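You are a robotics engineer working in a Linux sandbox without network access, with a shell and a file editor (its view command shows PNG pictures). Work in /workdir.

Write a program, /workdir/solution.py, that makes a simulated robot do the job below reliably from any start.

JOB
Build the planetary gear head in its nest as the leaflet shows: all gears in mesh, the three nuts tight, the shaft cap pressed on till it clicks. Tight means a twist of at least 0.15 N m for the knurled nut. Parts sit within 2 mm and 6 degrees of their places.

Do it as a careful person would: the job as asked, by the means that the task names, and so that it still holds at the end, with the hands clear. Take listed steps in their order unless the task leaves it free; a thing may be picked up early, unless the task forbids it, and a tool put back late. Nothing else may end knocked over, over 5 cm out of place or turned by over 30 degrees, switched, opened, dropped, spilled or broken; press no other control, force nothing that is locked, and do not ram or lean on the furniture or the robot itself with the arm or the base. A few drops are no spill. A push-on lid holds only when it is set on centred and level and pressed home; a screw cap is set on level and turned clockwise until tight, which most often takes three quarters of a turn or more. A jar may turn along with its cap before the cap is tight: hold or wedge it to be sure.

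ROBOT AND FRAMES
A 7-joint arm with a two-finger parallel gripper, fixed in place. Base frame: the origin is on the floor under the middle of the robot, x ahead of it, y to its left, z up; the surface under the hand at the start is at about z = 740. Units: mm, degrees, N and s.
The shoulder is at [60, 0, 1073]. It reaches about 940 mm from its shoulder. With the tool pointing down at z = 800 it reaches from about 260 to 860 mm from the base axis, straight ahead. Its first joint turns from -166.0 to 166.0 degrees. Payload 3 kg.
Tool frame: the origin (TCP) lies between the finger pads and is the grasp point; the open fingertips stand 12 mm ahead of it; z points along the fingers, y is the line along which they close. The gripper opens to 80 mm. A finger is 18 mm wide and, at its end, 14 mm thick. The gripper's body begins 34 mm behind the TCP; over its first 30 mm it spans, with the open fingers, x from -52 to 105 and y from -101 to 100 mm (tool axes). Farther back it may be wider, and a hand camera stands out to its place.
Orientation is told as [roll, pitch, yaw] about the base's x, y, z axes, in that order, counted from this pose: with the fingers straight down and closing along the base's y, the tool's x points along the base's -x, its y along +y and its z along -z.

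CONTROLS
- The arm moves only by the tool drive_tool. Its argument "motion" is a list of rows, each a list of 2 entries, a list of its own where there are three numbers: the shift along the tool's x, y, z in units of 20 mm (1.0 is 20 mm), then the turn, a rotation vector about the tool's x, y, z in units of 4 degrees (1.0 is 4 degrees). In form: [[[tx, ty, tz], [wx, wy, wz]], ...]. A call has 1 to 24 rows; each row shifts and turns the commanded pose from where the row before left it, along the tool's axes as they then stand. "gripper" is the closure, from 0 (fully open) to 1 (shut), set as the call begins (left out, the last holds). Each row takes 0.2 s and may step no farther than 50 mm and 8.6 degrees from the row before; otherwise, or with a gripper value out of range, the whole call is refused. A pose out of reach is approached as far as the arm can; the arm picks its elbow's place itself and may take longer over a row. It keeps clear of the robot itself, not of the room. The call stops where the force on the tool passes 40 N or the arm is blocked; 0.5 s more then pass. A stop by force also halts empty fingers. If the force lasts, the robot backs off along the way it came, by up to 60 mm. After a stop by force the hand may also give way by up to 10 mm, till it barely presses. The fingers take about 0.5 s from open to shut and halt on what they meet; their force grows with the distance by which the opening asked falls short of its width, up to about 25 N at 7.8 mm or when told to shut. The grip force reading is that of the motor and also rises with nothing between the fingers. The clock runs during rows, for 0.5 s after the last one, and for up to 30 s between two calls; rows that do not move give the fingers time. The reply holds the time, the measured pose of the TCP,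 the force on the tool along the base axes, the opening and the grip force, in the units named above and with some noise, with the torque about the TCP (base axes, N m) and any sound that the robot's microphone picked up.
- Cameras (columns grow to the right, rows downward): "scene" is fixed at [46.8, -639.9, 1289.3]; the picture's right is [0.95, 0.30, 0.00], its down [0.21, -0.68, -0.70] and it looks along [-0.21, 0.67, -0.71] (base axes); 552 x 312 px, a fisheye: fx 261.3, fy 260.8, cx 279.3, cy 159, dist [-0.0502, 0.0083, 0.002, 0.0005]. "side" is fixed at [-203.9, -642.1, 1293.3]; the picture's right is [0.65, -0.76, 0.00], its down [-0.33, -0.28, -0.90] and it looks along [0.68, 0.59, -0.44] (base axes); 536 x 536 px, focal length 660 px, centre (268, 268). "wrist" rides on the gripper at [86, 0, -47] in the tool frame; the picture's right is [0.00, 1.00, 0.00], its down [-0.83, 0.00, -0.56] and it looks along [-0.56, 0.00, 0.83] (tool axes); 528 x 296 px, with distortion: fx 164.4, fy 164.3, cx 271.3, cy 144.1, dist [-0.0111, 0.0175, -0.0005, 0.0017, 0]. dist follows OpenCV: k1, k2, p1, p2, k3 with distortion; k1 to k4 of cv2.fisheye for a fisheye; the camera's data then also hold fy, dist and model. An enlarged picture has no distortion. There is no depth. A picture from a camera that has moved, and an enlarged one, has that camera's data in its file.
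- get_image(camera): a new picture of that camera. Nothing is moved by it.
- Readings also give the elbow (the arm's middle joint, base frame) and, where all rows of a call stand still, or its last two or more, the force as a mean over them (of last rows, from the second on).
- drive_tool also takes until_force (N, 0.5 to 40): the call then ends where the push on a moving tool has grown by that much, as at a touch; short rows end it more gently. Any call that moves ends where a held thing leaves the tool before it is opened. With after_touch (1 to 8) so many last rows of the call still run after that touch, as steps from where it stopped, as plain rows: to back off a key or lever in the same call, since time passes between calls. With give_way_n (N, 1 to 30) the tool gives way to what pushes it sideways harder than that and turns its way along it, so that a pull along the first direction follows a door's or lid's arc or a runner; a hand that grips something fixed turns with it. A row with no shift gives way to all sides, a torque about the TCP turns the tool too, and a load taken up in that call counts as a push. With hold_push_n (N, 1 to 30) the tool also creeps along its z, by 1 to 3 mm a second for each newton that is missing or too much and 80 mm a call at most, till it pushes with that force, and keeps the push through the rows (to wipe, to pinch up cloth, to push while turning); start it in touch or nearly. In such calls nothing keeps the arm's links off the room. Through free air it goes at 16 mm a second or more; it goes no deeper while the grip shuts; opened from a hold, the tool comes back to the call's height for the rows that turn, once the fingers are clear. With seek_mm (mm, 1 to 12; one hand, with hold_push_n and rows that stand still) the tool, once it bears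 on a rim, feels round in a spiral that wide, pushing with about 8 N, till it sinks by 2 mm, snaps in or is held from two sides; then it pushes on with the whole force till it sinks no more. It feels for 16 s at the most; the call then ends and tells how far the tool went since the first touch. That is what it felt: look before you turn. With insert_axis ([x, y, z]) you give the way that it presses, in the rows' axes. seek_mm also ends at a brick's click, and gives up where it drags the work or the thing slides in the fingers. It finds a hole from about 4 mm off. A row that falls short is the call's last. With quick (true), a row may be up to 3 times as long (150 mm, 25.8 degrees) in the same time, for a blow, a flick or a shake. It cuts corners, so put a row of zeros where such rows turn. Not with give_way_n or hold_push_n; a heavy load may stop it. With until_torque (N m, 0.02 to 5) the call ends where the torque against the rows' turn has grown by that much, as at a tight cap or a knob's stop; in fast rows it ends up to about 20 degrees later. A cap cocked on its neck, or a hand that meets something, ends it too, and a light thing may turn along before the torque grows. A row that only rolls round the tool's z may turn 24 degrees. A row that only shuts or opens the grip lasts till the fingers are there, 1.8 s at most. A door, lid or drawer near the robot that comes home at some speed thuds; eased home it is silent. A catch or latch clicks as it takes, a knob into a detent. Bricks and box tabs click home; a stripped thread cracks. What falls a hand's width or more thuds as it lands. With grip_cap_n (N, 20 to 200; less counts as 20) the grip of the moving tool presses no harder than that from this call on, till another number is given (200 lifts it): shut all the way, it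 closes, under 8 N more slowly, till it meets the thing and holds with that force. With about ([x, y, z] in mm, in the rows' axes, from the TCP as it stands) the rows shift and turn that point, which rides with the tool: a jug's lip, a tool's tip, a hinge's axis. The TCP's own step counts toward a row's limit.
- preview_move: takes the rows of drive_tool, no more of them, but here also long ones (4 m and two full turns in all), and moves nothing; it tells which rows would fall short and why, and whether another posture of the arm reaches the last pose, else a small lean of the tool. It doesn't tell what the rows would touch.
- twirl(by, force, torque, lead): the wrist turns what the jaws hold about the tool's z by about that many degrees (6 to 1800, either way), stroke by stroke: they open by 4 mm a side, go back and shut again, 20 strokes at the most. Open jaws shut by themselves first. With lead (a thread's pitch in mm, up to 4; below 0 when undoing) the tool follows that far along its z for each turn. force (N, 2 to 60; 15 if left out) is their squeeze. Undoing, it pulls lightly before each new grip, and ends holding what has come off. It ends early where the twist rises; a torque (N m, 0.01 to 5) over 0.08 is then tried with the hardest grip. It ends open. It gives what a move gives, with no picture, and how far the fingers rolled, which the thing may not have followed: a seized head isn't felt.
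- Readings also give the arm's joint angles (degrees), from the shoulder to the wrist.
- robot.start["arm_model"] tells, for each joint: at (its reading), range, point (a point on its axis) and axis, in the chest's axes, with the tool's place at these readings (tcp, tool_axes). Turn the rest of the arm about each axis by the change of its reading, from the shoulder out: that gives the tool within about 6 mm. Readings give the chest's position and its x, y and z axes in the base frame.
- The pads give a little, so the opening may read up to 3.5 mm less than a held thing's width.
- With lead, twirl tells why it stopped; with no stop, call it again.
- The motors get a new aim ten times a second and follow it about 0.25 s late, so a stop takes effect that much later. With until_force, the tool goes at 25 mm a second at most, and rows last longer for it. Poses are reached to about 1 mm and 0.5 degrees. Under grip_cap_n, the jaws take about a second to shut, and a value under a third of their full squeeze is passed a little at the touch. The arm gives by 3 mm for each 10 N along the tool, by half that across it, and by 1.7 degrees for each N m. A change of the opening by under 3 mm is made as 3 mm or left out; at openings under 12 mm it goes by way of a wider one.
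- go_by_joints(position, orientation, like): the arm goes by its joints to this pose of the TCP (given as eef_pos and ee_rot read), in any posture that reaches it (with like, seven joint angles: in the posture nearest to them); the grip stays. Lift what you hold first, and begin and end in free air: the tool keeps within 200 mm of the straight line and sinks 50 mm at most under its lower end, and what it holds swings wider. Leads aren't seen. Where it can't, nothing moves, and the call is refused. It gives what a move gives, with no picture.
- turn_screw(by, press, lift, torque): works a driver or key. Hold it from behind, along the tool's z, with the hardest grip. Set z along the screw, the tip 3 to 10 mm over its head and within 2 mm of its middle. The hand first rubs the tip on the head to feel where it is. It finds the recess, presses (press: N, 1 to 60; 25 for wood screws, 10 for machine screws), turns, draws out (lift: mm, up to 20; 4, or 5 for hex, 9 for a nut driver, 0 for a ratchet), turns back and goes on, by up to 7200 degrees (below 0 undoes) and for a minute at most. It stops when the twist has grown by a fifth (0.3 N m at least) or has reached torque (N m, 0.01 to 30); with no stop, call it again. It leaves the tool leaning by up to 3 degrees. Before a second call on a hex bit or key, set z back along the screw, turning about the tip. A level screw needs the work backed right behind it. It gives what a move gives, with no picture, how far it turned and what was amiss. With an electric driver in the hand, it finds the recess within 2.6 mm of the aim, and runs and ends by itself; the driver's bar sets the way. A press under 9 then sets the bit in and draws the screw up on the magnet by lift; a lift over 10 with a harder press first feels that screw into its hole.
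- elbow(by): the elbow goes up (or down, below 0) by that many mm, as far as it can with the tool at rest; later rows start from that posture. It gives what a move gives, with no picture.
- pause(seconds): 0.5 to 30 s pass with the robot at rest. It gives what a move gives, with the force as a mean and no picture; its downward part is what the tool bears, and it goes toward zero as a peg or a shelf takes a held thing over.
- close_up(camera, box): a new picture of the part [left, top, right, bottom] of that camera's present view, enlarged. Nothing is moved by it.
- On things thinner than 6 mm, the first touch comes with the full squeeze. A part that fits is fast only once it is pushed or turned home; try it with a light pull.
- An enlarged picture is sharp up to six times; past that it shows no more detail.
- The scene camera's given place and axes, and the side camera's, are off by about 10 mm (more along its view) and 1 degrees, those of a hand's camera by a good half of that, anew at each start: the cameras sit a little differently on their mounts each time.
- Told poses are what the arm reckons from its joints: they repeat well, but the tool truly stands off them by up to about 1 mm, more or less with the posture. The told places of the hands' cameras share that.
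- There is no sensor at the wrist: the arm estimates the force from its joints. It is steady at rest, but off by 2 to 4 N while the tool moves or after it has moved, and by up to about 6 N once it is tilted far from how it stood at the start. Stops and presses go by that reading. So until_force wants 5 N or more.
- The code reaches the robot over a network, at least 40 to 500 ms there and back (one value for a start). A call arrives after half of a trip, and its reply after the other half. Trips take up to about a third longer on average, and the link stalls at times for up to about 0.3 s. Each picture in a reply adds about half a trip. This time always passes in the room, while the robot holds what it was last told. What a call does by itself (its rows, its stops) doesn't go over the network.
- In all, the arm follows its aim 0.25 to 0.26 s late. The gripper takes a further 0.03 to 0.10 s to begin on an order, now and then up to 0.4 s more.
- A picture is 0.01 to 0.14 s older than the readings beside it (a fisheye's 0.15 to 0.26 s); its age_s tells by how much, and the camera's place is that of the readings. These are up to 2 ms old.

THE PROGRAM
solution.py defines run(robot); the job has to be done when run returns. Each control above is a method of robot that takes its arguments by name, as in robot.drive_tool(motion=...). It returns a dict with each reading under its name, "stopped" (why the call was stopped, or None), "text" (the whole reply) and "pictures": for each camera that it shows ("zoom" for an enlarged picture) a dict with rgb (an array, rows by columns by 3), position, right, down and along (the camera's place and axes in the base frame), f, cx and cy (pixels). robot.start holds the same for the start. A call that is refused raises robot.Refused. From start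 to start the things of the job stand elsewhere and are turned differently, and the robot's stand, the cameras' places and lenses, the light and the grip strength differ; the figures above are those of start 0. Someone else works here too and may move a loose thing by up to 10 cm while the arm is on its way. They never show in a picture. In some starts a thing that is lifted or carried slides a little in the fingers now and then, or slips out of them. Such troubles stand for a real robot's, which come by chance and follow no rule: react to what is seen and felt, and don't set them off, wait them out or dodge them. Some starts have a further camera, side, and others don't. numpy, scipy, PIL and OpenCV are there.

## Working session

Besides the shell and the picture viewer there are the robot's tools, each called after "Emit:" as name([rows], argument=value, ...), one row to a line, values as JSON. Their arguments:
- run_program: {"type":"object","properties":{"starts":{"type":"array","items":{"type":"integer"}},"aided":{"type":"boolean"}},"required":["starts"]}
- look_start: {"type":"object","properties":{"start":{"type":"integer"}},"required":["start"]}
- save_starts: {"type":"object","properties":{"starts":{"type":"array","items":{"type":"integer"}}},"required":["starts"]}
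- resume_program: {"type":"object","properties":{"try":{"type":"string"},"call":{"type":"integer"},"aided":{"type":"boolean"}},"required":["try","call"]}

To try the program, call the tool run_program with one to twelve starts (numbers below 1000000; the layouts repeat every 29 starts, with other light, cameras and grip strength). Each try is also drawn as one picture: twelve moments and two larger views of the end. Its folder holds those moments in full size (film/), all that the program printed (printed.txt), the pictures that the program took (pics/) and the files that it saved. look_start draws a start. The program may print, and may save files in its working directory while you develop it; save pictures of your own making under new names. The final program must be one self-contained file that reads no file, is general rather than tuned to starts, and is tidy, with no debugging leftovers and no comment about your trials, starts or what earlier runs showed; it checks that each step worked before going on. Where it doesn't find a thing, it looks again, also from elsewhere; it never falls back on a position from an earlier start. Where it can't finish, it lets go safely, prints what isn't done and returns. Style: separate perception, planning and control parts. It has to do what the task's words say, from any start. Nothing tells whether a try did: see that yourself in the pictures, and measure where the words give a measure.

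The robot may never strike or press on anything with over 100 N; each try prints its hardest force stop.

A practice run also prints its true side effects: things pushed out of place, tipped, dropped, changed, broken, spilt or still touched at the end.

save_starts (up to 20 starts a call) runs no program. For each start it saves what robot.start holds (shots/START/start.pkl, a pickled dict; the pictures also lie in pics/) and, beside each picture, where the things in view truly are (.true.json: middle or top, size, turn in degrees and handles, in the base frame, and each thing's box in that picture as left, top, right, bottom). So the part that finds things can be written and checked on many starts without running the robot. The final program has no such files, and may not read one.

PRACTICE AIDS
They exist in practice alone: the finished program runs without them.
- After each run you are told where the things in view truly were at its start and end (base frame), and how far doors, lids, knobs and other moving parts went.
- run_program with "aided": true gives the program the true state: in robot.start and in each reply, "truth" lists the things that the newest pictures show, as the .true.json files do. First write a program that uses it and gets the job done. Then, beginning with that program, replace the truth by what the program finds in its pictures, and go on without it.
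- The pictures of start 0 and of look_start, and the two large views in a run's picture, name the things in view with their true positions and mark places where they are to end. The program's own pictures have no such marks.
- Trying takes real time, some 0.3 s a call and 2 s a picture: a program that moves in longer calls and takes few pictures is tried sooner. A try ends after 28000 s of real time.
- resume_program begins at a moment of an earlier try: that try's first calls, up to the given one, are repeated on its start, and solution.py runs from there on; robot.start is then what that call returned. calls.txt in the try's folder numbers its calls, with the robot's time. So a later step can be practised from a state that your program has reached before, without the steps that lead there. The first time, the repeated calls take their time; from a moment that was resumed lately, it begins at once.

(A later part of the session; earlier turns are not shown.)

```bash
cd /workdir && cat src/15_bench.py src/20_view.py
```

```text
# ======================================================================================
# The bench: what is known to stand where
# ======================================================================================

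FAR = 30.0
LEAFLET_LEAN, LEAFLET_HEIGHT, LEAFLET_DEPTH = 25.0, 285.0, 230.0
WALL_BEHIND_NEST, WALL_HEIGHT = 520.0, 520.0
TABLE_FRONT, TABLE_HALF_WIDTH = 205.0, 640.0


class Block:
    """A convex solid that stands on the table, given by its faces: outward normal and offset."""

    def __init__(self, frame, faces):
        faces = np.array(faces, float)
        self.normals = faces[:, :3] @ frame[:3, :3].T
        self.offsets = faces[:, 3] + self.normals @ frame[:3, 3]

    def gap(self, points):
        return float((points @ self.normals.T - self.offsets).max(1).min())

    def headroom(self, points, margin):
        outside = points @ self.normals.T - self.offsets - margin
        roofs = self.normals[:, 2] > 0.1
        over = outside[np.all(outside[:, ~roofs] < 0, 1)]
        return float((over[:, roofs] / self.normals[roofs, 2]).max(1).min(initial=FAR))

    def hides(self, points, eye, margin):
        rates = (points - eye) @ self.normals.T
        shares = (self.offsets + margin - self.normals @ eye) / np.where(np.abs(rates) < 1e-6, 1e-6, rates)
        enters, leaves = np.where(rates < 0, shares, 0).max(-1), np.where(rates >= 0, shares, 1).min(-1)
        return enters < np.minimum(leaves, 1)


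def leaflet_block(foot, half_width):
    """The leaflet on its stand; `foot` is the middle of its front edge, with x pointing back."""
    lean = np.radians(LEAFLET_LEAN)
    return Block(foot, [(-np.cos(lean), 0, np.sin(lean), 0), (0, 0, 1, LEAFLET_HEIGHT), (1, 0, 0, LEAFLET_DEPTH),
                        (0, 1, 0, half_width), (0, -1, 0, half_width)])


def wall_block(nest):
    return Block(nest, [(-1, 0, 0, -WALL_BEHIND_NEST), (0, 0, 1, WALL_HEIGHT)])


def columns_of(things):
    """The things as upright tubes that stand on the table: x, y, top, bore radius, radius."""
    columns = []
    for thing in things:
        slope = np.sin(np.radians(tilt_of(thing.frame)))
        for x, y, bottom, top, bore, radius in thing.shape.solids:
            if slope < 0.1:
                ends = transform(thing.frame, [[x, y, bottom], [x, y, top]])
                columns.append((*ends[1, :2], ends[:, 2].max() + slope * radius, bore if bore > 10 else -FAR, radius))
                continue
            rim = max(radius - 6, 0) * direction(np.arange(0, 360, 15 if radius > 6 else 360))
            for z in np.linspace(top, bottom, 2 + int((top - bottom) / 6)):
                columns += [(*point[:2], point[2] + slope * min(radius, 6), -FAR, min(radius, 6))
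                            for point in transform(thing.frame, np.concatenate([rim, rim / 2]) + [x, y, z])]
    return np.array(columns).reshape(-1, 5)


class Obstacles:
    """Measures how far points are from things and blocks. Nothing can be passed from below."""

    def __init__(self, things, blocks=()):
        self.columns, self.blocks = columns_of(things), blocks

    def offsets(self, points):
        """For the points and the columns near each other: the gaps sideways and upwards."""
        points = points[points[:, 2] < self.columns[:, 2].max(initial=0) + FAR]
        low, high = points[:, :2].min(0, initial=1e4) - FAR, points[:, :2].max(0, initial=-1e4) + FAR
        middles, radii = self.columns[:, :2], self.columns[:, 4:]
        x, y, top, bore, radius = self.columns[np.all((middles + radii > low) & (middles - radii < high), 1)].T
        out = np.hypot(points[:, :1] - x, points[:, 1:2] - y)
        return np.maximum(out - radius, bore - out), points[:, 2:] - top

    def gap(self, points):
        aside, above = self.offsets(points)
        gaps = np.where((aside > 0) & (above > 0), np.hypot(aside, above), np.maximum(aside, above))
        return min([float(gaps.min(initial=FAR))] + [block.gap(points) - 8 for block in self.blocks])

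    def headroom(self, points, margin):
        """How far the points can sink till they meet something that is within the margin sideways."""
        aside, above = self.offsets(points)
        return min([float(above[aside < margin].min(initial=FAR))]
                   + [block.headroom(points, margin + 8) for block in self.blocks])


@dataclass
class Bench:
    table: float = 740.0
    nest: np.ndarray = None
    blocks: list = field(default_factory=list)
    fixed: list = field(default_factory=list)    # the nest, the holder and the parts built in
    loose: list = field(default_factory=list)    # the parts seen lying about
    wanted: list = field(default_factory=list)   # the shapes of all parts not yet built in

    @property
    def base(self):
        """The frame of the gear head, at the foot of its output flange."""
        return raised(self.nest, NEST_TOP)

    @property
    def loose_top(self):
        """No loose part reaches above this, wherever it has been moved."""
        return self.table + max([shape.height for shape in self.wanted] + [20.0]) + 6

    def spans(self, points):
        """Whether the points lie over the table."""
        local = transform(inverse(self.nest), points)
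        return (local[..., 0] > -TABLE_FRONT) & (np.abs(local[..., 1]) < TABLE_HALF_WIDTH)

    def obstacles(self, without=None):
        return Obstacles([thing for thing in self.fixed + self.loose if thing is not without], self.blocks)

# ======================================================================================
# Perception: pictures, and the fitting of shapes to their edges
# ======================================================================================

FINGERTIP = 12.0
CAMERA_ON_TOOL = np.array([86.0, 0.0, -47.0])
CAMERA_AXES = np.array([[0, 1, 0], [-0.83, 0, -0.56], [-0.56, 0, 0.83]]).T


def hand_boxes(opening):
    """The hand as boxes in the tool frame: x, y and z ranges."""
    inner = opening / 2
    fingers = [((-9.5, 9.5), (inner, inner + 14), (-10, FINGERTIP)),
               ((-10.5, 10.5), (inner + 7, inner + 20), (-20, -8)),
               ((-11, 11), (inner + 10, inner + 27), (-34, -18))]
    mirrored = [(x, (-y[1], -y[0]), z) for x, y, z in fingers]
    return fingers + mirrored + [((-19, 19), (-102, 102), (-50, -34)),
                                 ((-24, 24), (-104, 104), (-75, -50)),
                                 ((-32, 32), (-104, 104), (-130, -75)),
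                                 ((-53, -24), (-22, 22), (-110, -56)),
                                 ((66, 108), (-17, 17), (-80, -34)),
                                 ((24, 90), (-8, 8), (-115, -62))]


class View:
    """A picture of the wrist camera. `mount` corrects the told camera: a shift and a turn."""

    def __init__(self, picture, tool, opening, mount):
        self.rgb = picture["rgb"]
        self.tool, self.opening = tool, opening
        self.focal = np.array([picture["f"], picture.get("fy", picture["f"])])
        self.centre = np.array([picture["cx"], picture["cy"]]) - 0.5
        self.lens = picture.get("dist")
        left, _, right = np.linalg.svd(np.array([picture[k] for k in ("right", "down", "along")]).T)
        self.told = pose(picture["position"], left @ right)
        self.tone = cv2.GaussianBlur(np.sqrt(self.rgb.astype(np.float32) * 255 + 1000), (0, 0), 0.8)
        self.set_mount(mount)

    def set_mount(self, mount):
        self.camera = self.told @ pose(mount[:3], rotation(mount[3:]))
        self.eye = self.camera[:3, 3]

    @cached_property
    def tints(self):
        """For each pixel, on a log scale: red over green, blue over green, and green."""
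        logs = np.log(cv2.GaussianBlur(self.rgb.astype(np.float32), (0, 0), 0.7) + 8)
        return np.dstack([logs[..., 0] - logs[..., 1], logs[..., 2] - logs[..., 1], logs[..., 1]])

    @cached_property
    def slopes(self):
        """For each pixel, how clearly an edge passes through it and how that edge runs."""
        along_x, along_y = (cv2.Sobel(self.tone, cv2.CV_32F, *order, scale=1 / 8) for order in ((1, 0), (0, 1)))
        xx, yy, xy = (along_x ** 2).sum(2), (along_y ** 2).sum(2), (along_x * along_y).sum(2)
        return np.dstack([xx - yy, 2 * xy]) / (xx + yy + 30.0)[..., None]

    def project(self, points):
        local = (points - self.eye) @ self.camera[:3, :3]
        flat = local[..., :2] / np.maximum(local[..., 2:], 1.0)
        return self.centre + self.focal * (flat if self.lens is None else flat * self.stretch(flat))

    def stretch(self, flat):
        square = np.minimum((flat ** 2).sum(-1, keepdims=True), 4.0)
        return 1 + self.lens[0] * square + self.lens[1] * square ** 2

    def ground(self, pixels, height):
        """Where the rays through the pixels meet a level plane."""
        flat = seen = (pixels - self.centre) / self.focal
        for _ in range(0 if self.lens is None else 5):
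            flat = seen / self.stretch(flat)
        rays = np.concatenate([flat, np.ones_like(flat[..., :1])], -1) @ self.camera[:3, :3].T
        return self.eye + rays * (height - self.eye[2]) / np.minimum(rays[..., 2:], -0.05)

    def pixels(self):
        height, width = self.rgb.shape[:2]
        return np.dstack(np.meshgrid(np.arange(width), np.arange(height))).astype(float)

    def scale_at(self, point):
        """Pixels per mm at that point."""
        return self.focal[0] / np.linalg.norm(point - self.eye)

    def contains(self, pixels, margin=1):
        height, width = self.rgb.shape[:2]
        return np.all((pixels >= margin) & (pixels <= np.array([width, height]) - 1 - margin), -1)

    def sample(self, image, pixels):
        grid = pixels.reshape(-1, pixels.shape[-2], 2).astype(np.float32)
        values = cv2.remap(image, grid, None, cv2.INTER_LINEAR, borderMode=cv2.BORDER_REPLICATE)
        return values.reshape(pixels.shape[:-1] + image.shape[2:])

    def behind_fingers(self, points, margin=0.6):
        to_tool = inverse(self.tool)
        eye = transform(to_tool, self.eye)
        ray = transform(to_tool, points) - eye
        ray = np.where(np.abs(ray) < 1e-6, 1e-6, ray)
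        hidden = np.zeros(points.shape[:-1], bool)
        for box in hand_boxes(self.opening)[:7]:
            low, high = np.array(box).T + [[-margin], [margin]]
            first, second = (low - eye) / ray, (high - eye) / ray
            enters, leaves = np.minimum(first, second).max(-1), np.maximum(first, second).min(-1)
            hidden |= (enters < leaves) & (enters < 1) & (leaves > 0)
        return hidden

    def shows(self, points):
        return self.contains(self.project(points)) & ~self.behind_fingers(points)


RAY_STEPS = np.concatenate([np.arange(0.4, 4, 0.4), np.arange(4, 20, 1.2), np.arange(20, 110, 3.0)])


def behind_solids(solids, points, eye, slack=0.35):
    """Which points the solids hide from the eye; all in the solids' frame."""
    rays = points[:, None] + unit(eye - points)[:, None] * RAY_STEPS[:, None]
    hidden = np.zeros(len(points), bool)
    for x, y, bottom, top, bore, radius in solids:
        out = np.hypot(rays[..., 0] - x, rays[..., 1] - y)
        inside = (rays[..., 2] > bottom + slack) & (rays[..., 2] < top - slack) & (out < radius - slack)
        hidden |= (inside & (out > bore + slack if bore else True)).any(1)
    return hidden


def outline(shape, frame, view, blockers=()):
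    """Points on the edges of the shape that the view can see, and the edges' directions there."""
    eye = transform(inverse(frame), view.eye)
    points, tangents = [], []
    for x, y, z, radius in shape.rims:
        count = int(np.clip(8 + 3.2 * radius, 14, 96))
        angles = (np.arange(count) + 0.5) * 360 / count
        points.append([x, y, z] + radius * direction(angles))
        tangents.append(direction(angles + 90))
    for x, y, bottom, top, radius in shape.shafts:
        towards = np.array([eye[0] - x, eye[1] - y])
        if np.linalg.norm(towards) > 2 * radius:
            spread = np.degrees(np.arccos(radius / np.linalg.norm(towards)))
            for side in (-1, 1):
                foot = [x, y, 0] + radius * direction(bearing_of(towards) + side * spread)
                heights = np.linspace(bottom, top, int(np.clip((top - bottom) / 1.2, 2, 16)))
                points.append(foot + heights[:, None] * UP)
                tangents.append(np.tile(UP, (len(heights), 1)))
    points, tangents = np.concatenate(points), np.concatenate(tangents)
    world = transform(frame, points)
    keep = view.shows(world) & ~behind_solids(shape.solids, points, eye)
    for other in blockers:
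        to_other = inverse(other.frame)
        keep &= ~behind_solids(other.shape.solids, transform(to_other, world), transform(to_other, view.eye))
    return points[keep], tangents[keep]


def edge_normals(view, frame, points, tangents):
    """Where the points lie in the picture, and the directions across their edges."""
    pixels = view.project(transform(frame, points))
    along = unit(view.project(transform(frame, points + 0.1 * tangents)) - pixels)
    return pixels, along[..., ::-1] * [1, -1]


def find_edges(view, pixels, normals, reach):
    """The offset along each normal of the best edge within reach, and that edge's strength."""
    steps = np.arange(-reach - 1.5, reach + 1.51, 0.5)
    profile = view.sample(view.tone, pixels[:, None] + steps[:, None] * normals[:, None])
    slope, steps = np.linalg.norm(profile[:, 2:] - profile[:, :-2], axis=-1), steps[1:-1]
    before, middle, after = slope[:, :-2], slope[:, 1:-1], slope[:, 2:]
    peaks = (middle >= before) & (middle > after)
    merit = np.sqrt(middle) * peaks * np.exp(-0.5 * (steps[1:-1] / reach) ** 2)
    best = (np.arange(len(pixels)), merit.argmax(1))
    curve = np.minimum(before[best] - 2 * middle[best] + after[best], -1e-6)
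    offset = steps[1:-1][best[1]] + 0.25 * (before[best] - after[best]) / curve
    found = merit[best] > 0
    return np.where(found, offset, 0), middle[best] * found


def edge_weight(strength):
    return np.clip((strength - 2.0) / 8.0, 0, 1)


def search(shape, guesses, view, shifts, blur_mm, blockers=()):
    """Tries every guessed pose at every shift. Gives (score, pose) for each guess, best first."""
    edges = cv2.GaussianBlur(view.slopes, (0, 0), max(0.6, blur_mm * view.scale_at(guesses[0][:3, 3])))
    results = []
    for guess in guesses:
        points, tangents = outline(shape, guess, view, blockers)
        if len(points) < 12:
            continue
        normals = edge_normals(view, guess, points, tangents)[1]
        wanted = np.stack([normals[:, 0] ** 2 - normals[:, 1] ** 2, 2 * normals.prod(1)], -1)
        pixels = view.project(transform(guess, points) + shifts[:, None])
        scores = ((view.sample(edges, pixels) * wanted).sum(-1) * view.contains(pixels)).mean(1)
        results.append((float(scores.max()), shifted(guess, shifts[scores.argmax()])))
    return sorted(results, key=lambda result: -result[0])


def shift_grid(reach, step, first=(1, 0, 0), second=(0, 1, 0)):
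    steps = np.arange(-round(reach / step), round(reach / step) + 1) * step
    a, b = (grid.ravel() for grid in np.meshgrid(steps, steps))
    keep = np.hypot(a, b) <= reach + step / 2
    return a[keep, None] * np.array(first, float) + b[keep, None] * np.array(second, float)


def match_edges(shape, frame, view, reach_mm, blockers=()):
    """Pairs the shape's visible edge points with edges of the picture."""
    points, tangents = outline(shape, frame, view, blockers)
    if not len(points):
        return points, np.zeros((0, 2)), np.zeros((0, 2)), np.zeros(0)
    pixels, normals = edge_normals(view, frame, points, tangents)
    offset, strength = find_edges(view, pixels, normals, max(1.2, reach_mm * view.scale_at(frame[:3, 3])))
    return points, pixels + offset[:, None] * normals, normals, edge_weight(strength)


def edge_errors(frame, view, match):
    points, targets, normals, _ = match
    return ((view.project(transform(frame, points)) - targets) * normals).sum(1)


def agreement(shape, frame, views, blockers=()):
    """The share of the shape's visible edge points that lie on an edge of the pictures."""
    hits = []
    for view in views:
        match = match_edges(shape, frame, view, 0.3, blockers)
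        allowed = max(0.8, 0.22 * view.scale_at(frame[:3, 3]))
        hits.append(match[3] * (np.abs(edge_errors(frame, view, match)) < allowed))
    hits = np.concatenate(hits)
    return float(hits.sum() / max(len(hits), 25))


def refine(shape, frame, views, freedom, axes=np.eye(3), blockers=(), reaches=(1.2, 0.7, 0.4, 0.3, 0.3)):
    """Moves a pose onto the edges in the views. `freedom` tells how far it is expected to be off:
    three shifts and three turns along `axes`, about the middle of the shape's top."""
    freedom = np.maximum(np.asarray(freedom, float), 1e-6)
    pivot = pose(transform(frame, [0, 0, shape.height]), axes)
    rest = inverse(pivot) @ frame

    def moved(change):
        return pivot @ pose(change[:3], rotation(change[3:])) @ rest

    change = np.zeros(6)
    for reach in reaches:
        matches = [match_edges(shape, moved(change), view, reach, blockers) for view in views]
        weight = np.concatenate([match[3] for match in matches])
        scale = np.concatenate([np.full(len(match[3]), view.scale_at(pivot[:3, 3]))
                                for view, match in zip(views, matches)])
        spread = np.maximum(0.35 * reach, 0.4 / scale)

        def errors(change):
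            frame = moved(change)
            return np.concatenate([edge_errors(frame, *pair) for pair in zip(views, matches)]) / scale

        now = errors(change)
        slopes = np.stack([(errors(change + 0.01 * step) - now) / 0.01 for step in np.eye(6)], 1)
        step = np.zeros(6)
        for _ in range(6):
            trust = weight / (1 + ((now + slopes @ step) / spread) ** 2) / 0.5 ** 2
            step = -np.linalg.solve(slopes.T * trust @ slopes + np.diag(freedom ** -2),
                                    slopes.T @ (trust * now) + change / freedom ** 2)
        change = change + step
    return moved(change)


def calibrate(views, nest, mount):
    """Finds the camera's true mount and the nest's place together, from views of the nest.
    The nest's height is taken as given."""
    def nest_at(values):
        return upright([values[6], values[7], nest[2, 3]], values[8])

    values = np.concatenate([mount, nest[:2, 3], [yaw_of(nest)]])
    spread = 3.0
    for round_ in range(5):
        matches = []
        for view in views:
            view.set_mount(values[:6])
            seen = nest_at(values)
            if round_ < 2:
                seen = search(NEST, [seen], view, shift_grid(14 if round_ == 0 else 4, 1.0), 0.8)[0][1]
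                seen = refine(NEST, seen, [view], [3, 3, 6, 1, 1, 2], reaches=(2.5, 2, 1.5, 1, 0.7))
            matches.append(match_edges(NEST, seen, view, 0.8 if round_ < 3 else 0.5))

        def errors(values):
            parts = [values[:3] / 20, values[3:6] / 2]
            for view, match in zip(views, matches):
                view.set_mount(values[:6])
                parts.append(edge_errors(nest_at(values), view, match) * match[3])
            return np.concatenate(parts)

        values = least_squares(errors, values, loss="soft_l1", f_scale=spread, max_nfev=12).x
        spread = max(0.3, spread / 3)
    for view in views:
        view.set_mount(values[:6])
    return values[:6], nest_at(values)
```

```bash
cd /workdir && cat src/25_find.py src/27_identify.py src/30_camera.py
```

```text
# ======================================================================================
# Perception: finding the nest, the leaflet and the parts on the green mat
# ======================================================================================

def plan_grid(frame, xs, ys):
    """A grid of points in a frame's level plane; rows run along its x."""
    x, y = np.meshgrid(xs, ys, indexing="ij")
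    return transform(frame, np.dstack([x, y, np.zeros_like(x)]))


def from_above(view, mask, grid):
    """A mask of the picture, laid onto the grid."""
    return (view.sample(mask.astype(np.float32), view.project(grid)) > 0.5) & view.shows(grid)


def is_blue(tints):
    return (tints[..., 1] - tints[..., 0] > 0.6) & (tints[..., 1] > 0.1)


def spot_nest(view, table):
    """The place where a disc of the nest's size is bluest, if it is mostly blue."""
    steps = np.arange(-700.0, 700.0, 4.0)
    grid = plan_grid(upright([*view.eye[:2], table + NEST_TOP]), steps, steps)
    disc = cv2.getStructuringElement(cv2.MORPH_ELLIPSE, (29, 29)).astype(np.float32)
    share = cv2.filter2D(from_above(view, is_blue(view.tints), grid).astype(np.float32), -1, disc / disc.sum())
    if share.max() < 0.62:
        return None
    return grid[np.unravel_index(share.argmax(), share.shape)] - NEST_TOP * UP


def fit_nest(view, spot):
    guesses = [upright(spot, yaw) for yaw in range(0, 360, 5)]
    nest = search(NEST, guesses, view, shift_grid(26, 1.5), 1.3)[0][1]
    nest = refine(NEST, nest, [view], [5, 5, 8, 1, 1, 3], reaches=(3, 2, 1.5, 1, 0.7))
    return upright(nest[:3, 3], yaw_of(nest)) if agreement(NEST, nest, [view]) > 0.25 else None


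def mat_colour(view, nest):
    """The mat's colour, taken from a ring round the nest."""
    distance = np.linalg.norm(view.ground(view.pixels(), nest[2, 3]) - nest[:3, 3], axis=-1)
    return np.median(view.tints[(distance > 100) & (distance < 190)], axis=0)


def off_mat(view, mat, sheen=0.0):
    """How surely each pixel shows something else than the mat, from 0 to 1."""
    red, blue, _ = np.moveaxis(view.tints - mat, 2, 0)
    return np.clip(np.maximum(red - 0.13 - 0.7 * sheen, blue - 0.22) / 0.14, 0, 1).astype(np.float32)


def find_leaflet(view, mat, nest):
    """The leaflet's stand, from the near edge of the large pale patch behind the nest."""
    step = 2.0
    xs, ys = np.arange(110, 480, step), np.arange(-420, 420, step)
    patch = from_above(view, off_mat(view, mat) > 0.5, plan_grid(nest, xs, ys))
    patch = cv2.morphologyEx(ndimage.binary_fill_holes(patch).astype(np.uint8), cv2.MORPH_OPEN, np.ones((9, 9)))
    seen = patch.any(0)
    starts = patch[1:] > patch[:-1]
    edge = np.array([(xs[row + 1], ys[column]) for row, column in np.argwhere(starts & seen)]).reshape(-1, 2)
    best = np.zeros(len(edge), bool)
    for angle in np.arange(-30, 30.1, 0.5):
        along = edge @ direction(angle)[:2]
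        counts, bins = np.histogram(along, np.arange(0, 700, 2.0))
        near = np.abs(along - bins[ndimage.uniform_filter1d(counts, 3).argmax()] - 1) < 3.5
        best = near if near.sum() > best.sum() else best
    if best.sum() * step < 200:
        return None
    slope, offset = np.polyfit(edge[best, 1], edge[best, 0], 1)
    foot = nest @ upright([offset, 0, 0], -np.degrees(np.arctan(slope)))
    ys = np.arange(-450, 450, step)
    strip = from_above(view, off_mat(view, mat) > 0.5, plan_grid(foot, np.arange(6.0, 15.0), ys)).mean(0) > 0.5
    runs, _ = ndimage.label(strip)
    ends = ys[runs == np.bincount(runs[strip]).argmax()][[0, -1]]
    return foot @ upright([0, ends.mean(), 0]), (ends[1] - ends[0]) / 2


def paint(mask, thing, project):
    """Draws the outline of a thing, filled, into a mask."""
    def fill(points, value):
        cv2.fillConvexPoly(mask, cv2.convexHull(np.round(points * 8).astype(np.int32)), value, shift=3)

    for (*_, bore, radius), ends in zip(thing.shape.solids, thing.circles()):
        pixels = np.clip(project(ends), -2000, 3000)
        fill(pixels.reshape(-1, 2), 1)
        if bore > 20:
            middles = pixels.mean(1, keepdims=True)
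            holes = (middles + (pixels - middles) * bore / radius).astype(np.float32)
            area, hole = cv2.intersectConvexConvex(*holes)
            if area > 0:
                fill(hole.reshape(-1, 2), 0)
    return mask


def silhouette(view, things, margin=0.0):
    """Where the things are in the picture, widened by so many mm."""
    covered = np.zeros(view.rgb.shape[:2], bool)
    for thing in things:
        if (thing.middle - view.eye) @ view.camera[:3, 2] > thing.shape.radius:
            mask = paint(np.zeros(covered.shape, np.uint8), thing, view.project)
            if mask.any():
                width = margin * view.scale_at(thing.middle) + (1.5 if margin else 0)
                covered |= cv2.distanceTransform(1 - mask, cv2.DIST_L2, 3) <= width
    return covered


def nest_pixels(view, mat, nest):
    """The pixels that show the nest itself: its blue disc and its dark plate."""
    corners = (PLATE_HALF + 3) * np.sqrt(2) * direction(np.arange(45, 360, 90))
    plate = np.zeros(view.rgb.shape[:2], np.uint8)
    pixels = view.project(transform(nest, np.concatenate([corners, corners + PLATE_TOP * UP])))
    cv2.fillConvexPoly(plate, cv2.convexHull(np.round(np.clip(pixels, -2000, 3000)).astype(np.int32)), 1)
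    within = silhouette(view, [Thing(NEST, nest)], 3.0) | plate.astype(bool)
    blue = ndimage.binary_dilation(is_blue(view.tints), iterations=2)
    on_mat = off_mat(view, mat) < 0.2
    dark = view.tints[..., 2] < (np.median(view.tints[on_mat][:, 2]) if on_mat.any() else mat[2]) - 0.05
    return within & (blue | dark & (view.tints[..., 1] - mat[1] > -0.2))


def sheen_of(view, mat, table):
    """How much paler than elsewhere the mat is about each pixel, where it mirrors a lamp."""
    shrink = min(1.0, 0.1 / view.scale_at(view.ground(view.pixels().mean((0, 1)), table)))
    paler = cv2.resize(view.tints[..., 0] - mat[0], None, fx=shrink, fy=shrink, interpolation=cv2.INTER_AREA)
    paler = np.clip(ndimage.grey_opening(paler, size=11), 0, 0.18).astype(np.float32)
    return cv2.resize(paler, view.rgb.shape[1::-1], interpolation=cv2.INTER_LINEAR)


def unexplained(view, mat, bench, things):
    """For each pixel, from 0 to 1, how surely it shows something that is neither mat nor nest; and
    which pixels tell nothing, since the fingers, the leaflet, the wall or these things are there."""
    ground = view.ground(view.pixels(), bench.table)
    hidden = view.behind_fingers(ground, 2.5) | silhouette(view, [t for t in things if t.shape is not NEST], 3.0)
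    for block in bench.blocks:
        hidden |= block.hides(ground, view.eye, 6.0)
    return off_mat(view, mat, sheen_of(view, mat, bench.table)) * ~nest_pixels(view, mat, bench.nest), hidden


def vanished(view, mat, bench):
    """The loose things whose places are in plain view and show only the mat."""
    strange, hidden = unexplained(view, mat, bench, bench.fixed)
    gone = []
    for thing in bench.loose:
        if view.shows(thing.hull()).all() and unit(view.eye - thing.middle)[2] > 0.65:
            within = silhouette(view, [thing])
            if within.any() and np.mean(hidden[within]) < 0.1 and np.mean(strange[within]) < 0.12:
                gone.append(thing)
    return gone


def new_patches(view, mat, bench, widest_angle):
    """The patches of a part's size that nothing known explains, as points on the table; the largest first."""
    strange, hidden = unexplained(view, mat, bench, bench.fixed + bench.loose)
    labels, _ = ndimage.label(ndimage.binary_closing((strange > 0.5) & ~hidden, np.ones((3, 3))), np.ones((3, 3)))
    patches = []
    for index, box in enumerate(ndimage.find_objects(labels)):
        pixels = np.argwhere(labels[box] == index + 1)[:, ::-1] + [box[1].start, box[0].start]
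        points = view.ground(pixels.astype(float), bench.table)
        middle = points.mean(0)
        cell = np.cross(*(view.ground(pixels.mean(0) + np.eye(2), bench.table)
                          - view.ground(pixels.mean(0), bench.table)))
        area = len(pixels) * abs(cell[2])
        angle = np.degrees(np.arccos(unit(view.eye - middle)[2]))
        whole = view.contains(pixels).all() and np.ptp(points, axis=0).max() < 330
        if whole and area > 90 and angle < widest_angle and bench.spans(middle):
            patches.append((area, points))
    return [points for _, points in sorted(patches, key=lambda patch: -patch[0])]


LEAST_LIKENESS, LEAST_AGREEMENT = 0.24, 0.25


def resting_poses(shape, tilt, point):
    """The ways in which the shape rests at that tilt on a level surface, with its middle over the point."""
    yaws = range(0, 360, 15) if 0 < tilt < 180 else range(0, shape.period, 8) if shape.keyed else [0]
    frames = []
    for yaw in yaws:
        axes = rotation([0, 0, yaw]) @ rotation([0, tilt, 0])
        frames.append(pose(point - axes[:, 2] * shape.height / 2 * [1, 1, 0] - shape.lowest(tilt) * UP, axes))
    return frames


def best_cover(shape, frames, view, evidence):
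    """Shifts each pose to where its outline covers the most of the evidence.
    Gives (pixels covered, pose) for each, best first."""
    shrink = min(1.0, 12 / (shape.radius + shape.height / 2) / view.scale_at(frames[0][:3, 3]))
    small = cv2.resize(evidence, None, fx=shrink, fy=shrink, interpolation=cv2.INTER_AREA)
    results = []
    for frame in frames:
        thing = Thing(shape, frame)
        corner = view.project(thing.middle) * shrink - 24
        stamp = paint(np.zeros((49, 49), np.uint8), thing, lambda points: view.project(points) * shrink - corner)
        sums = cv2.filter2D(small, -1, stamp.astype(np.float32), borderType=cv2.BORDER_CONSTANT)
        pixel = (np.array(np.unravel_index(sums.argmax(), sums.shape)[::-1]) + 0.5) / shrink - 0.5
        results.append((sums.max() / shrink ** 2, shifted(frame, view.ground(pixel, thing.middle[2]) - thing.middle)))
    return sorted(results, key=lambda result: -result[0])


def spins_of(shape, frame):
    """The pose, turned about the shape's own axis to all angles that look different."""
    return [frame @ upright([0, 0, 0], spin) for spin in (range(0, shape.period, 5) if shape.keyed else [0])]


def lies_tilted(frame):
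    return 10 < tilt_of(frame) < 170


def fit_resting(shape, guesses, view, reach, blockers=()):
    """The resting pose near one of the guesses that lies best on the view's edges."""
    found = search(shape, guesses, view, shift_grid(reach, min(0.8, reach / 6)), min(0.5, reach / 8), blockers)
    if not found:
        return None
    frame, spin = found[0][1], 3 * shape.keyed
    if not lies_tilted(frame):
        return refine(shape, frame, [view], [2, 2, 0, 0, 0, spin], blockers=blockers)
    frame = refine(shape, frame, [view], [2, 2, 0, 0, 0, 8], blockers=blockers, reaches=(2, 1.5, 1, 0.7))
    return refine(shape, frame, [view], [1, 1, 1, 2, 2, spin], frame[:3, :3], blockers)


def colour_of(thing, view, mat, strange, hidden):
    """The name of a thing's colour. Shiny parts mirror the mat in their flanks; matt ones do not."""
    within = silhouette(view, [thing]) & ~hidden
    around_it = silhouette(view, [thing], 14.0) & ~silhouette(view, [thing], 4.0) & (strange < 0.2) & ~hidden
    if (within & (strange > 0.5)).sum() < 20:
        return None
    tints = view.tints - (np.median(view.tints[around_it], 0) if around_it.any() else mat)
    reds, blues, greens = tints[within & (strange > 0.5)].T
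    if np.mean(blues - reds > 0.1) > 0.15:
        return "blue" if np.mean(blues - reds > 0.1) > 0.75 else "partly blue"
    if np.median(blues) < -0.1:
        return "golden"
    if np.median(greens) < -0.3:
        return "black"
    low, high = np.percentile(tints[within][:, 0], [15, 75])
    return "matt" if low > 0.73 * high else "shiny"


def hue_mask(shape, view, mat):
    """The pixels whose hue the shape can have."""
    red, blue, _ = np.moveaxis(view.tints - mat, 2, 0)
    golden, bluish = blue < -0.12, blue - red > 0.1
    return {"golden": golden, "blue": bluish, "partly blue": ~golden}.get(shape.colours[0], ~golden & ~bluish)


def likeness(thing, view, own, hidden):
    """How well a thing's edges and outline match the picture, from 0 to 1; `own` holds the pixels that may be its."""
    within = silhouette(view, [thing]) & ~hidden
    labels, _ = ndimage.label(own & silhouette(view, [thing], 12.0))
    blob = own & np.isin(labels, np.unique(labels[within & own]))
    shared = (within & blob).sum()
    overlap = shared / max(shared + (blob & ~within).sum() + 0.35 * (within & ~blob).sum(), 1)
    return agreement(thing.shape, thing.frame, [view]) * overlap * min(1.0, 1.3 * view.shows(thing.hull()).mean())


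def onto_support(thing, view, bench):
    """A thing that was taken to rest on the table is slid along the line of sight onto the nest, if it is there."""
    for height in (NEST_TOP, PLATE_TOP):
        towards = view.eye - thing.middle
        moved = shifted(thing.frame, towards * height / towards[2])
        x, y, _ = transform(inverse(bench.nest), Thing(thing.shape, moved).middle)
        if np.hypot(x, y) < NEST_RADIUS if height == NEST_TOP else max(abs(x), abs(y)) < PLATE_HALF:
            return Thing(thing.shape, fit_resting(thing.shape, [moved], view, 2.0))
    return thing


def identify(view, mat, bench, patch):
    """The part that is in view about the patch, a set of points on the table, and not yet known; or None."""
    strange, hidden = unexplained(view, mat, bench, bench.fixed + bench.loose)
    near = np.zeros(hidden.shape, np.uint8)
    cv2.fillConvexPoly(near, cv2.convexHull(np.round(view.project(patch)).astype(np.int32)), 1)
    near = cv2.distanceTransform(1 - near, cv2.DIST_L2, 3) < 25 * view.scale_at(patch.mean(0))
    options = []
    for shape in dict.fromkeys(bench.wanted + [HOLDER]):
        own = (strange > 0.5) & hue_mask(shape, view, mat) & ~hidden
        evidence = np.where(own, near, -0.35 * ~hidden).astype(np.float32)
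        for tilt in shape.rests:
            covers = best_cover(shape, resting_poses(shape, tilt, patch.mean(0)), view, evidence)
            options.append((covers[0][0], shape, [frame for _, frame in covers[:3]], own))
    enough = max(30, 0.35 * max(option[0] for option in options))
    best, best_score = None, LEAST_LIKENESS
    for _, shape, frames, own in [option for option in options if option[0] > enough]:
        if lies_tilted(frames[0]):
            frames = [spun for frame in frames for spun in spins_of(shape, frame)]
        frame = fit_resting(shape, frames if lies_tilted(frames[0]) else spins_of(shape, frames[0]), view, 7.0)
        if frame is not None:
            thing = Thing(shape, frame)
            score = likeness(thing, view, own, hidden) * (0.72 if tilt_of(frame) > 10 and shape.radius < 20 else 1)
            if score > best_score and colour_of(thing, view, mat, strange, hidden) in shape.colours:
                best, best_score = thing, score
    return best and onto_support(best, view, bench)


def tooth_phase(view, frame):
    """By how much a planet gear's nearest tooth is turned from the x axis of that frame."""
    angles = np.arange(0, 360, 0.5)
    points = transform(frame, 10 * direction(angles) + 11.8 * UP)
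    light = view.sample(view.tone, view.project(points)[None])[0][:, [0, 2]].sum(1)
    light -= ndimage.uniform_filter1d(light, len(angles) // PLANET_TEETH, mode="wrap")
    wave = (light * np.exp(1j * np.radians(angles * PLANET_TEETH)))[view.shows(points)].sum()
    return float(np.degrees(np.angle(wave)) / PLANET_TEETH)


def measure(thing, views):
    """The thing's pose from several close views."""
    shape, frame = thing.shape, thing.frame
    frame = search(shape, [frame], views[-1], shift_grid(3, 0.4), 0.3)[0][1]
    if lies_tilted(frame):
        frame = refine(shape, frame, views, [2, 2, 2, 3, 3, 3 * shape.keyed], frame[:3, :3], reaches=(2, 1.2, 0.7, 0.4))
    else:
        frame = refine(shape, frame, views, [2, 2, 1.5, 0, 0, 2 * shape.keyed], reaches=(2, 1.2, 0.7, 0.4, 0.3))
    return Thing(shape, frame), min(agreement(shape, frame, [view]) for view in views)


def fit_held(shape, frame, view):
    """The pose of a part in the hand, which may have slid down or swung round the pads since it had this one."""
    axes, pads = view.tool[:3, :3], pose(view.tool[:3, 3] + 7 * view.tool[:3, 2], view.tool[:3, :3])
    still = refine(shape, frame, [view], [0.25, 0.5, 0.25, 0.3, 0.5, 1.0 * shape.keyed], axes)
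    swings = [pads @ pose(axes=rotation([0, angle, 0])) @ inverse(pads) @ frame for angle in range(-12, 13, 2)]
    slid = search(shape, swings, view, np.arange(-10, 2.1, 0.3)[:, None] * UP, 0.3)[0][1]
    slid = refine(shape, slid, [view], [0.4, 0.5, 1.5, 0.5, 3, 1.5 * shape.keyed], axes)
    scores = [agreement(shape, option, [view]) for option in (still, slid)]
    return (slid, scores[1]) if scores[1] > scores[0] + 0.06 else (still, scores[0])


def fit_pins(pins, planets, view, blockers):
    """The pose of a carrier's pins, which may have turned; the first so many carry planet gears."""
    shape = PINS
    for x, y, _ in PIN_CIRCLE * direction(120 * np.arange(planets)):
        shape = replace(shape, rims=shape.rims + [(x, y, *rim[2:]) for rim in STEEL_PLANET.rims],
                        solids=shape.solids + [(x, y, *solid[2:]) for solid in STEEL_PLANET.solids])
    guesses = [pins @ upright([0, 0, 0], turn) for turn in np.arange(-24, 24.1, 1.5)]
    frame = search(shape, guesses, view, shift_grid(0.6, 0.6), 0.4, blockers)[0][1]
    frame = refine(shape, shifted(frame, pins[:3, 3] - frame[:3, 3]), [view], [0.2, 0.2, 0.3, 0, 0, 2], blockers=blockers)
    return upright([*frame[:2, 3], pins[2, 3]], yaw_of(frame))


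def fit_seated(shape, seat, view, highest, blockers):
    """The pose of a part that is on its seat or stuck up to so far above it."""
    turns = range(-20, 21, 2) if shape in (OUTPUT_CARRIER, STAGE_CARRIER) else [0]
    guesses = [seat @ upright([0, 0, 0], turn) for turn in turns]
    fits = []
    for heights in (np.arange(-1.5, 1.6, 0.3), np.arange(2, highest, 0.3)):
        for _, frame in search(shape, guesses, view, heights[:, None] * UP, 0.3, blockers)[:1]:
            frame = refine(shape, frame, [view], [0.3, 0.3, 1.5, 1, 1, 2 * shape.keyed], blockers=blockers)
            fits.append((agreement(shape, frame, [view], blockers), frame))
    score, frame = max(fits, key=lambda fit: fit[0], default=(0.0, seat))
    return frame, score


class Camera:
    """Takes the pictures of the wrist camera."""
    SHARPEST = 6.0

    def __init__(self, robot, arm):
        self.robot, self.arm = robot, arm
        self.mount = np.zeros(6)
        self.model = self.whole()
        self.on_tool = inverse(arm.tool) @ self.model.told

    def view_of(self, picture):
        return View(picture, self.arm.tool, self.arm.opening, self.mount)

    def whole(self):
        return self.view_of(self.robot.get_image(camera="wrist")["pictures"]["wrist"])

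    def part(self, box):
        reply = self.robot.close_up(camera="wrist", box=[float(side) for side in box])
        return self.view_of(reply["pictures"]["zoom"])

    def framing(self, points):
        """An enlarged picture that just holds the points."""
        self.model.told = self.arm.tool @ self.on_tool
        self.model.set_mount(self.mount)
        size = np.array(self.model.rgb.shape[1::-1], float)
        pixels = np.clip(self.model.project(points), 0, size)
        low, high = pixels.min(0), pixels.max(0)
        half = size / 2 * np.clip(((high - low) / size).max(), 1 / self.SHARPEST, 0.9)
        middle = np.clip((low + high) / 2, half, size - half)
        return self.part([*(middle - half), *(middle + half)])
```

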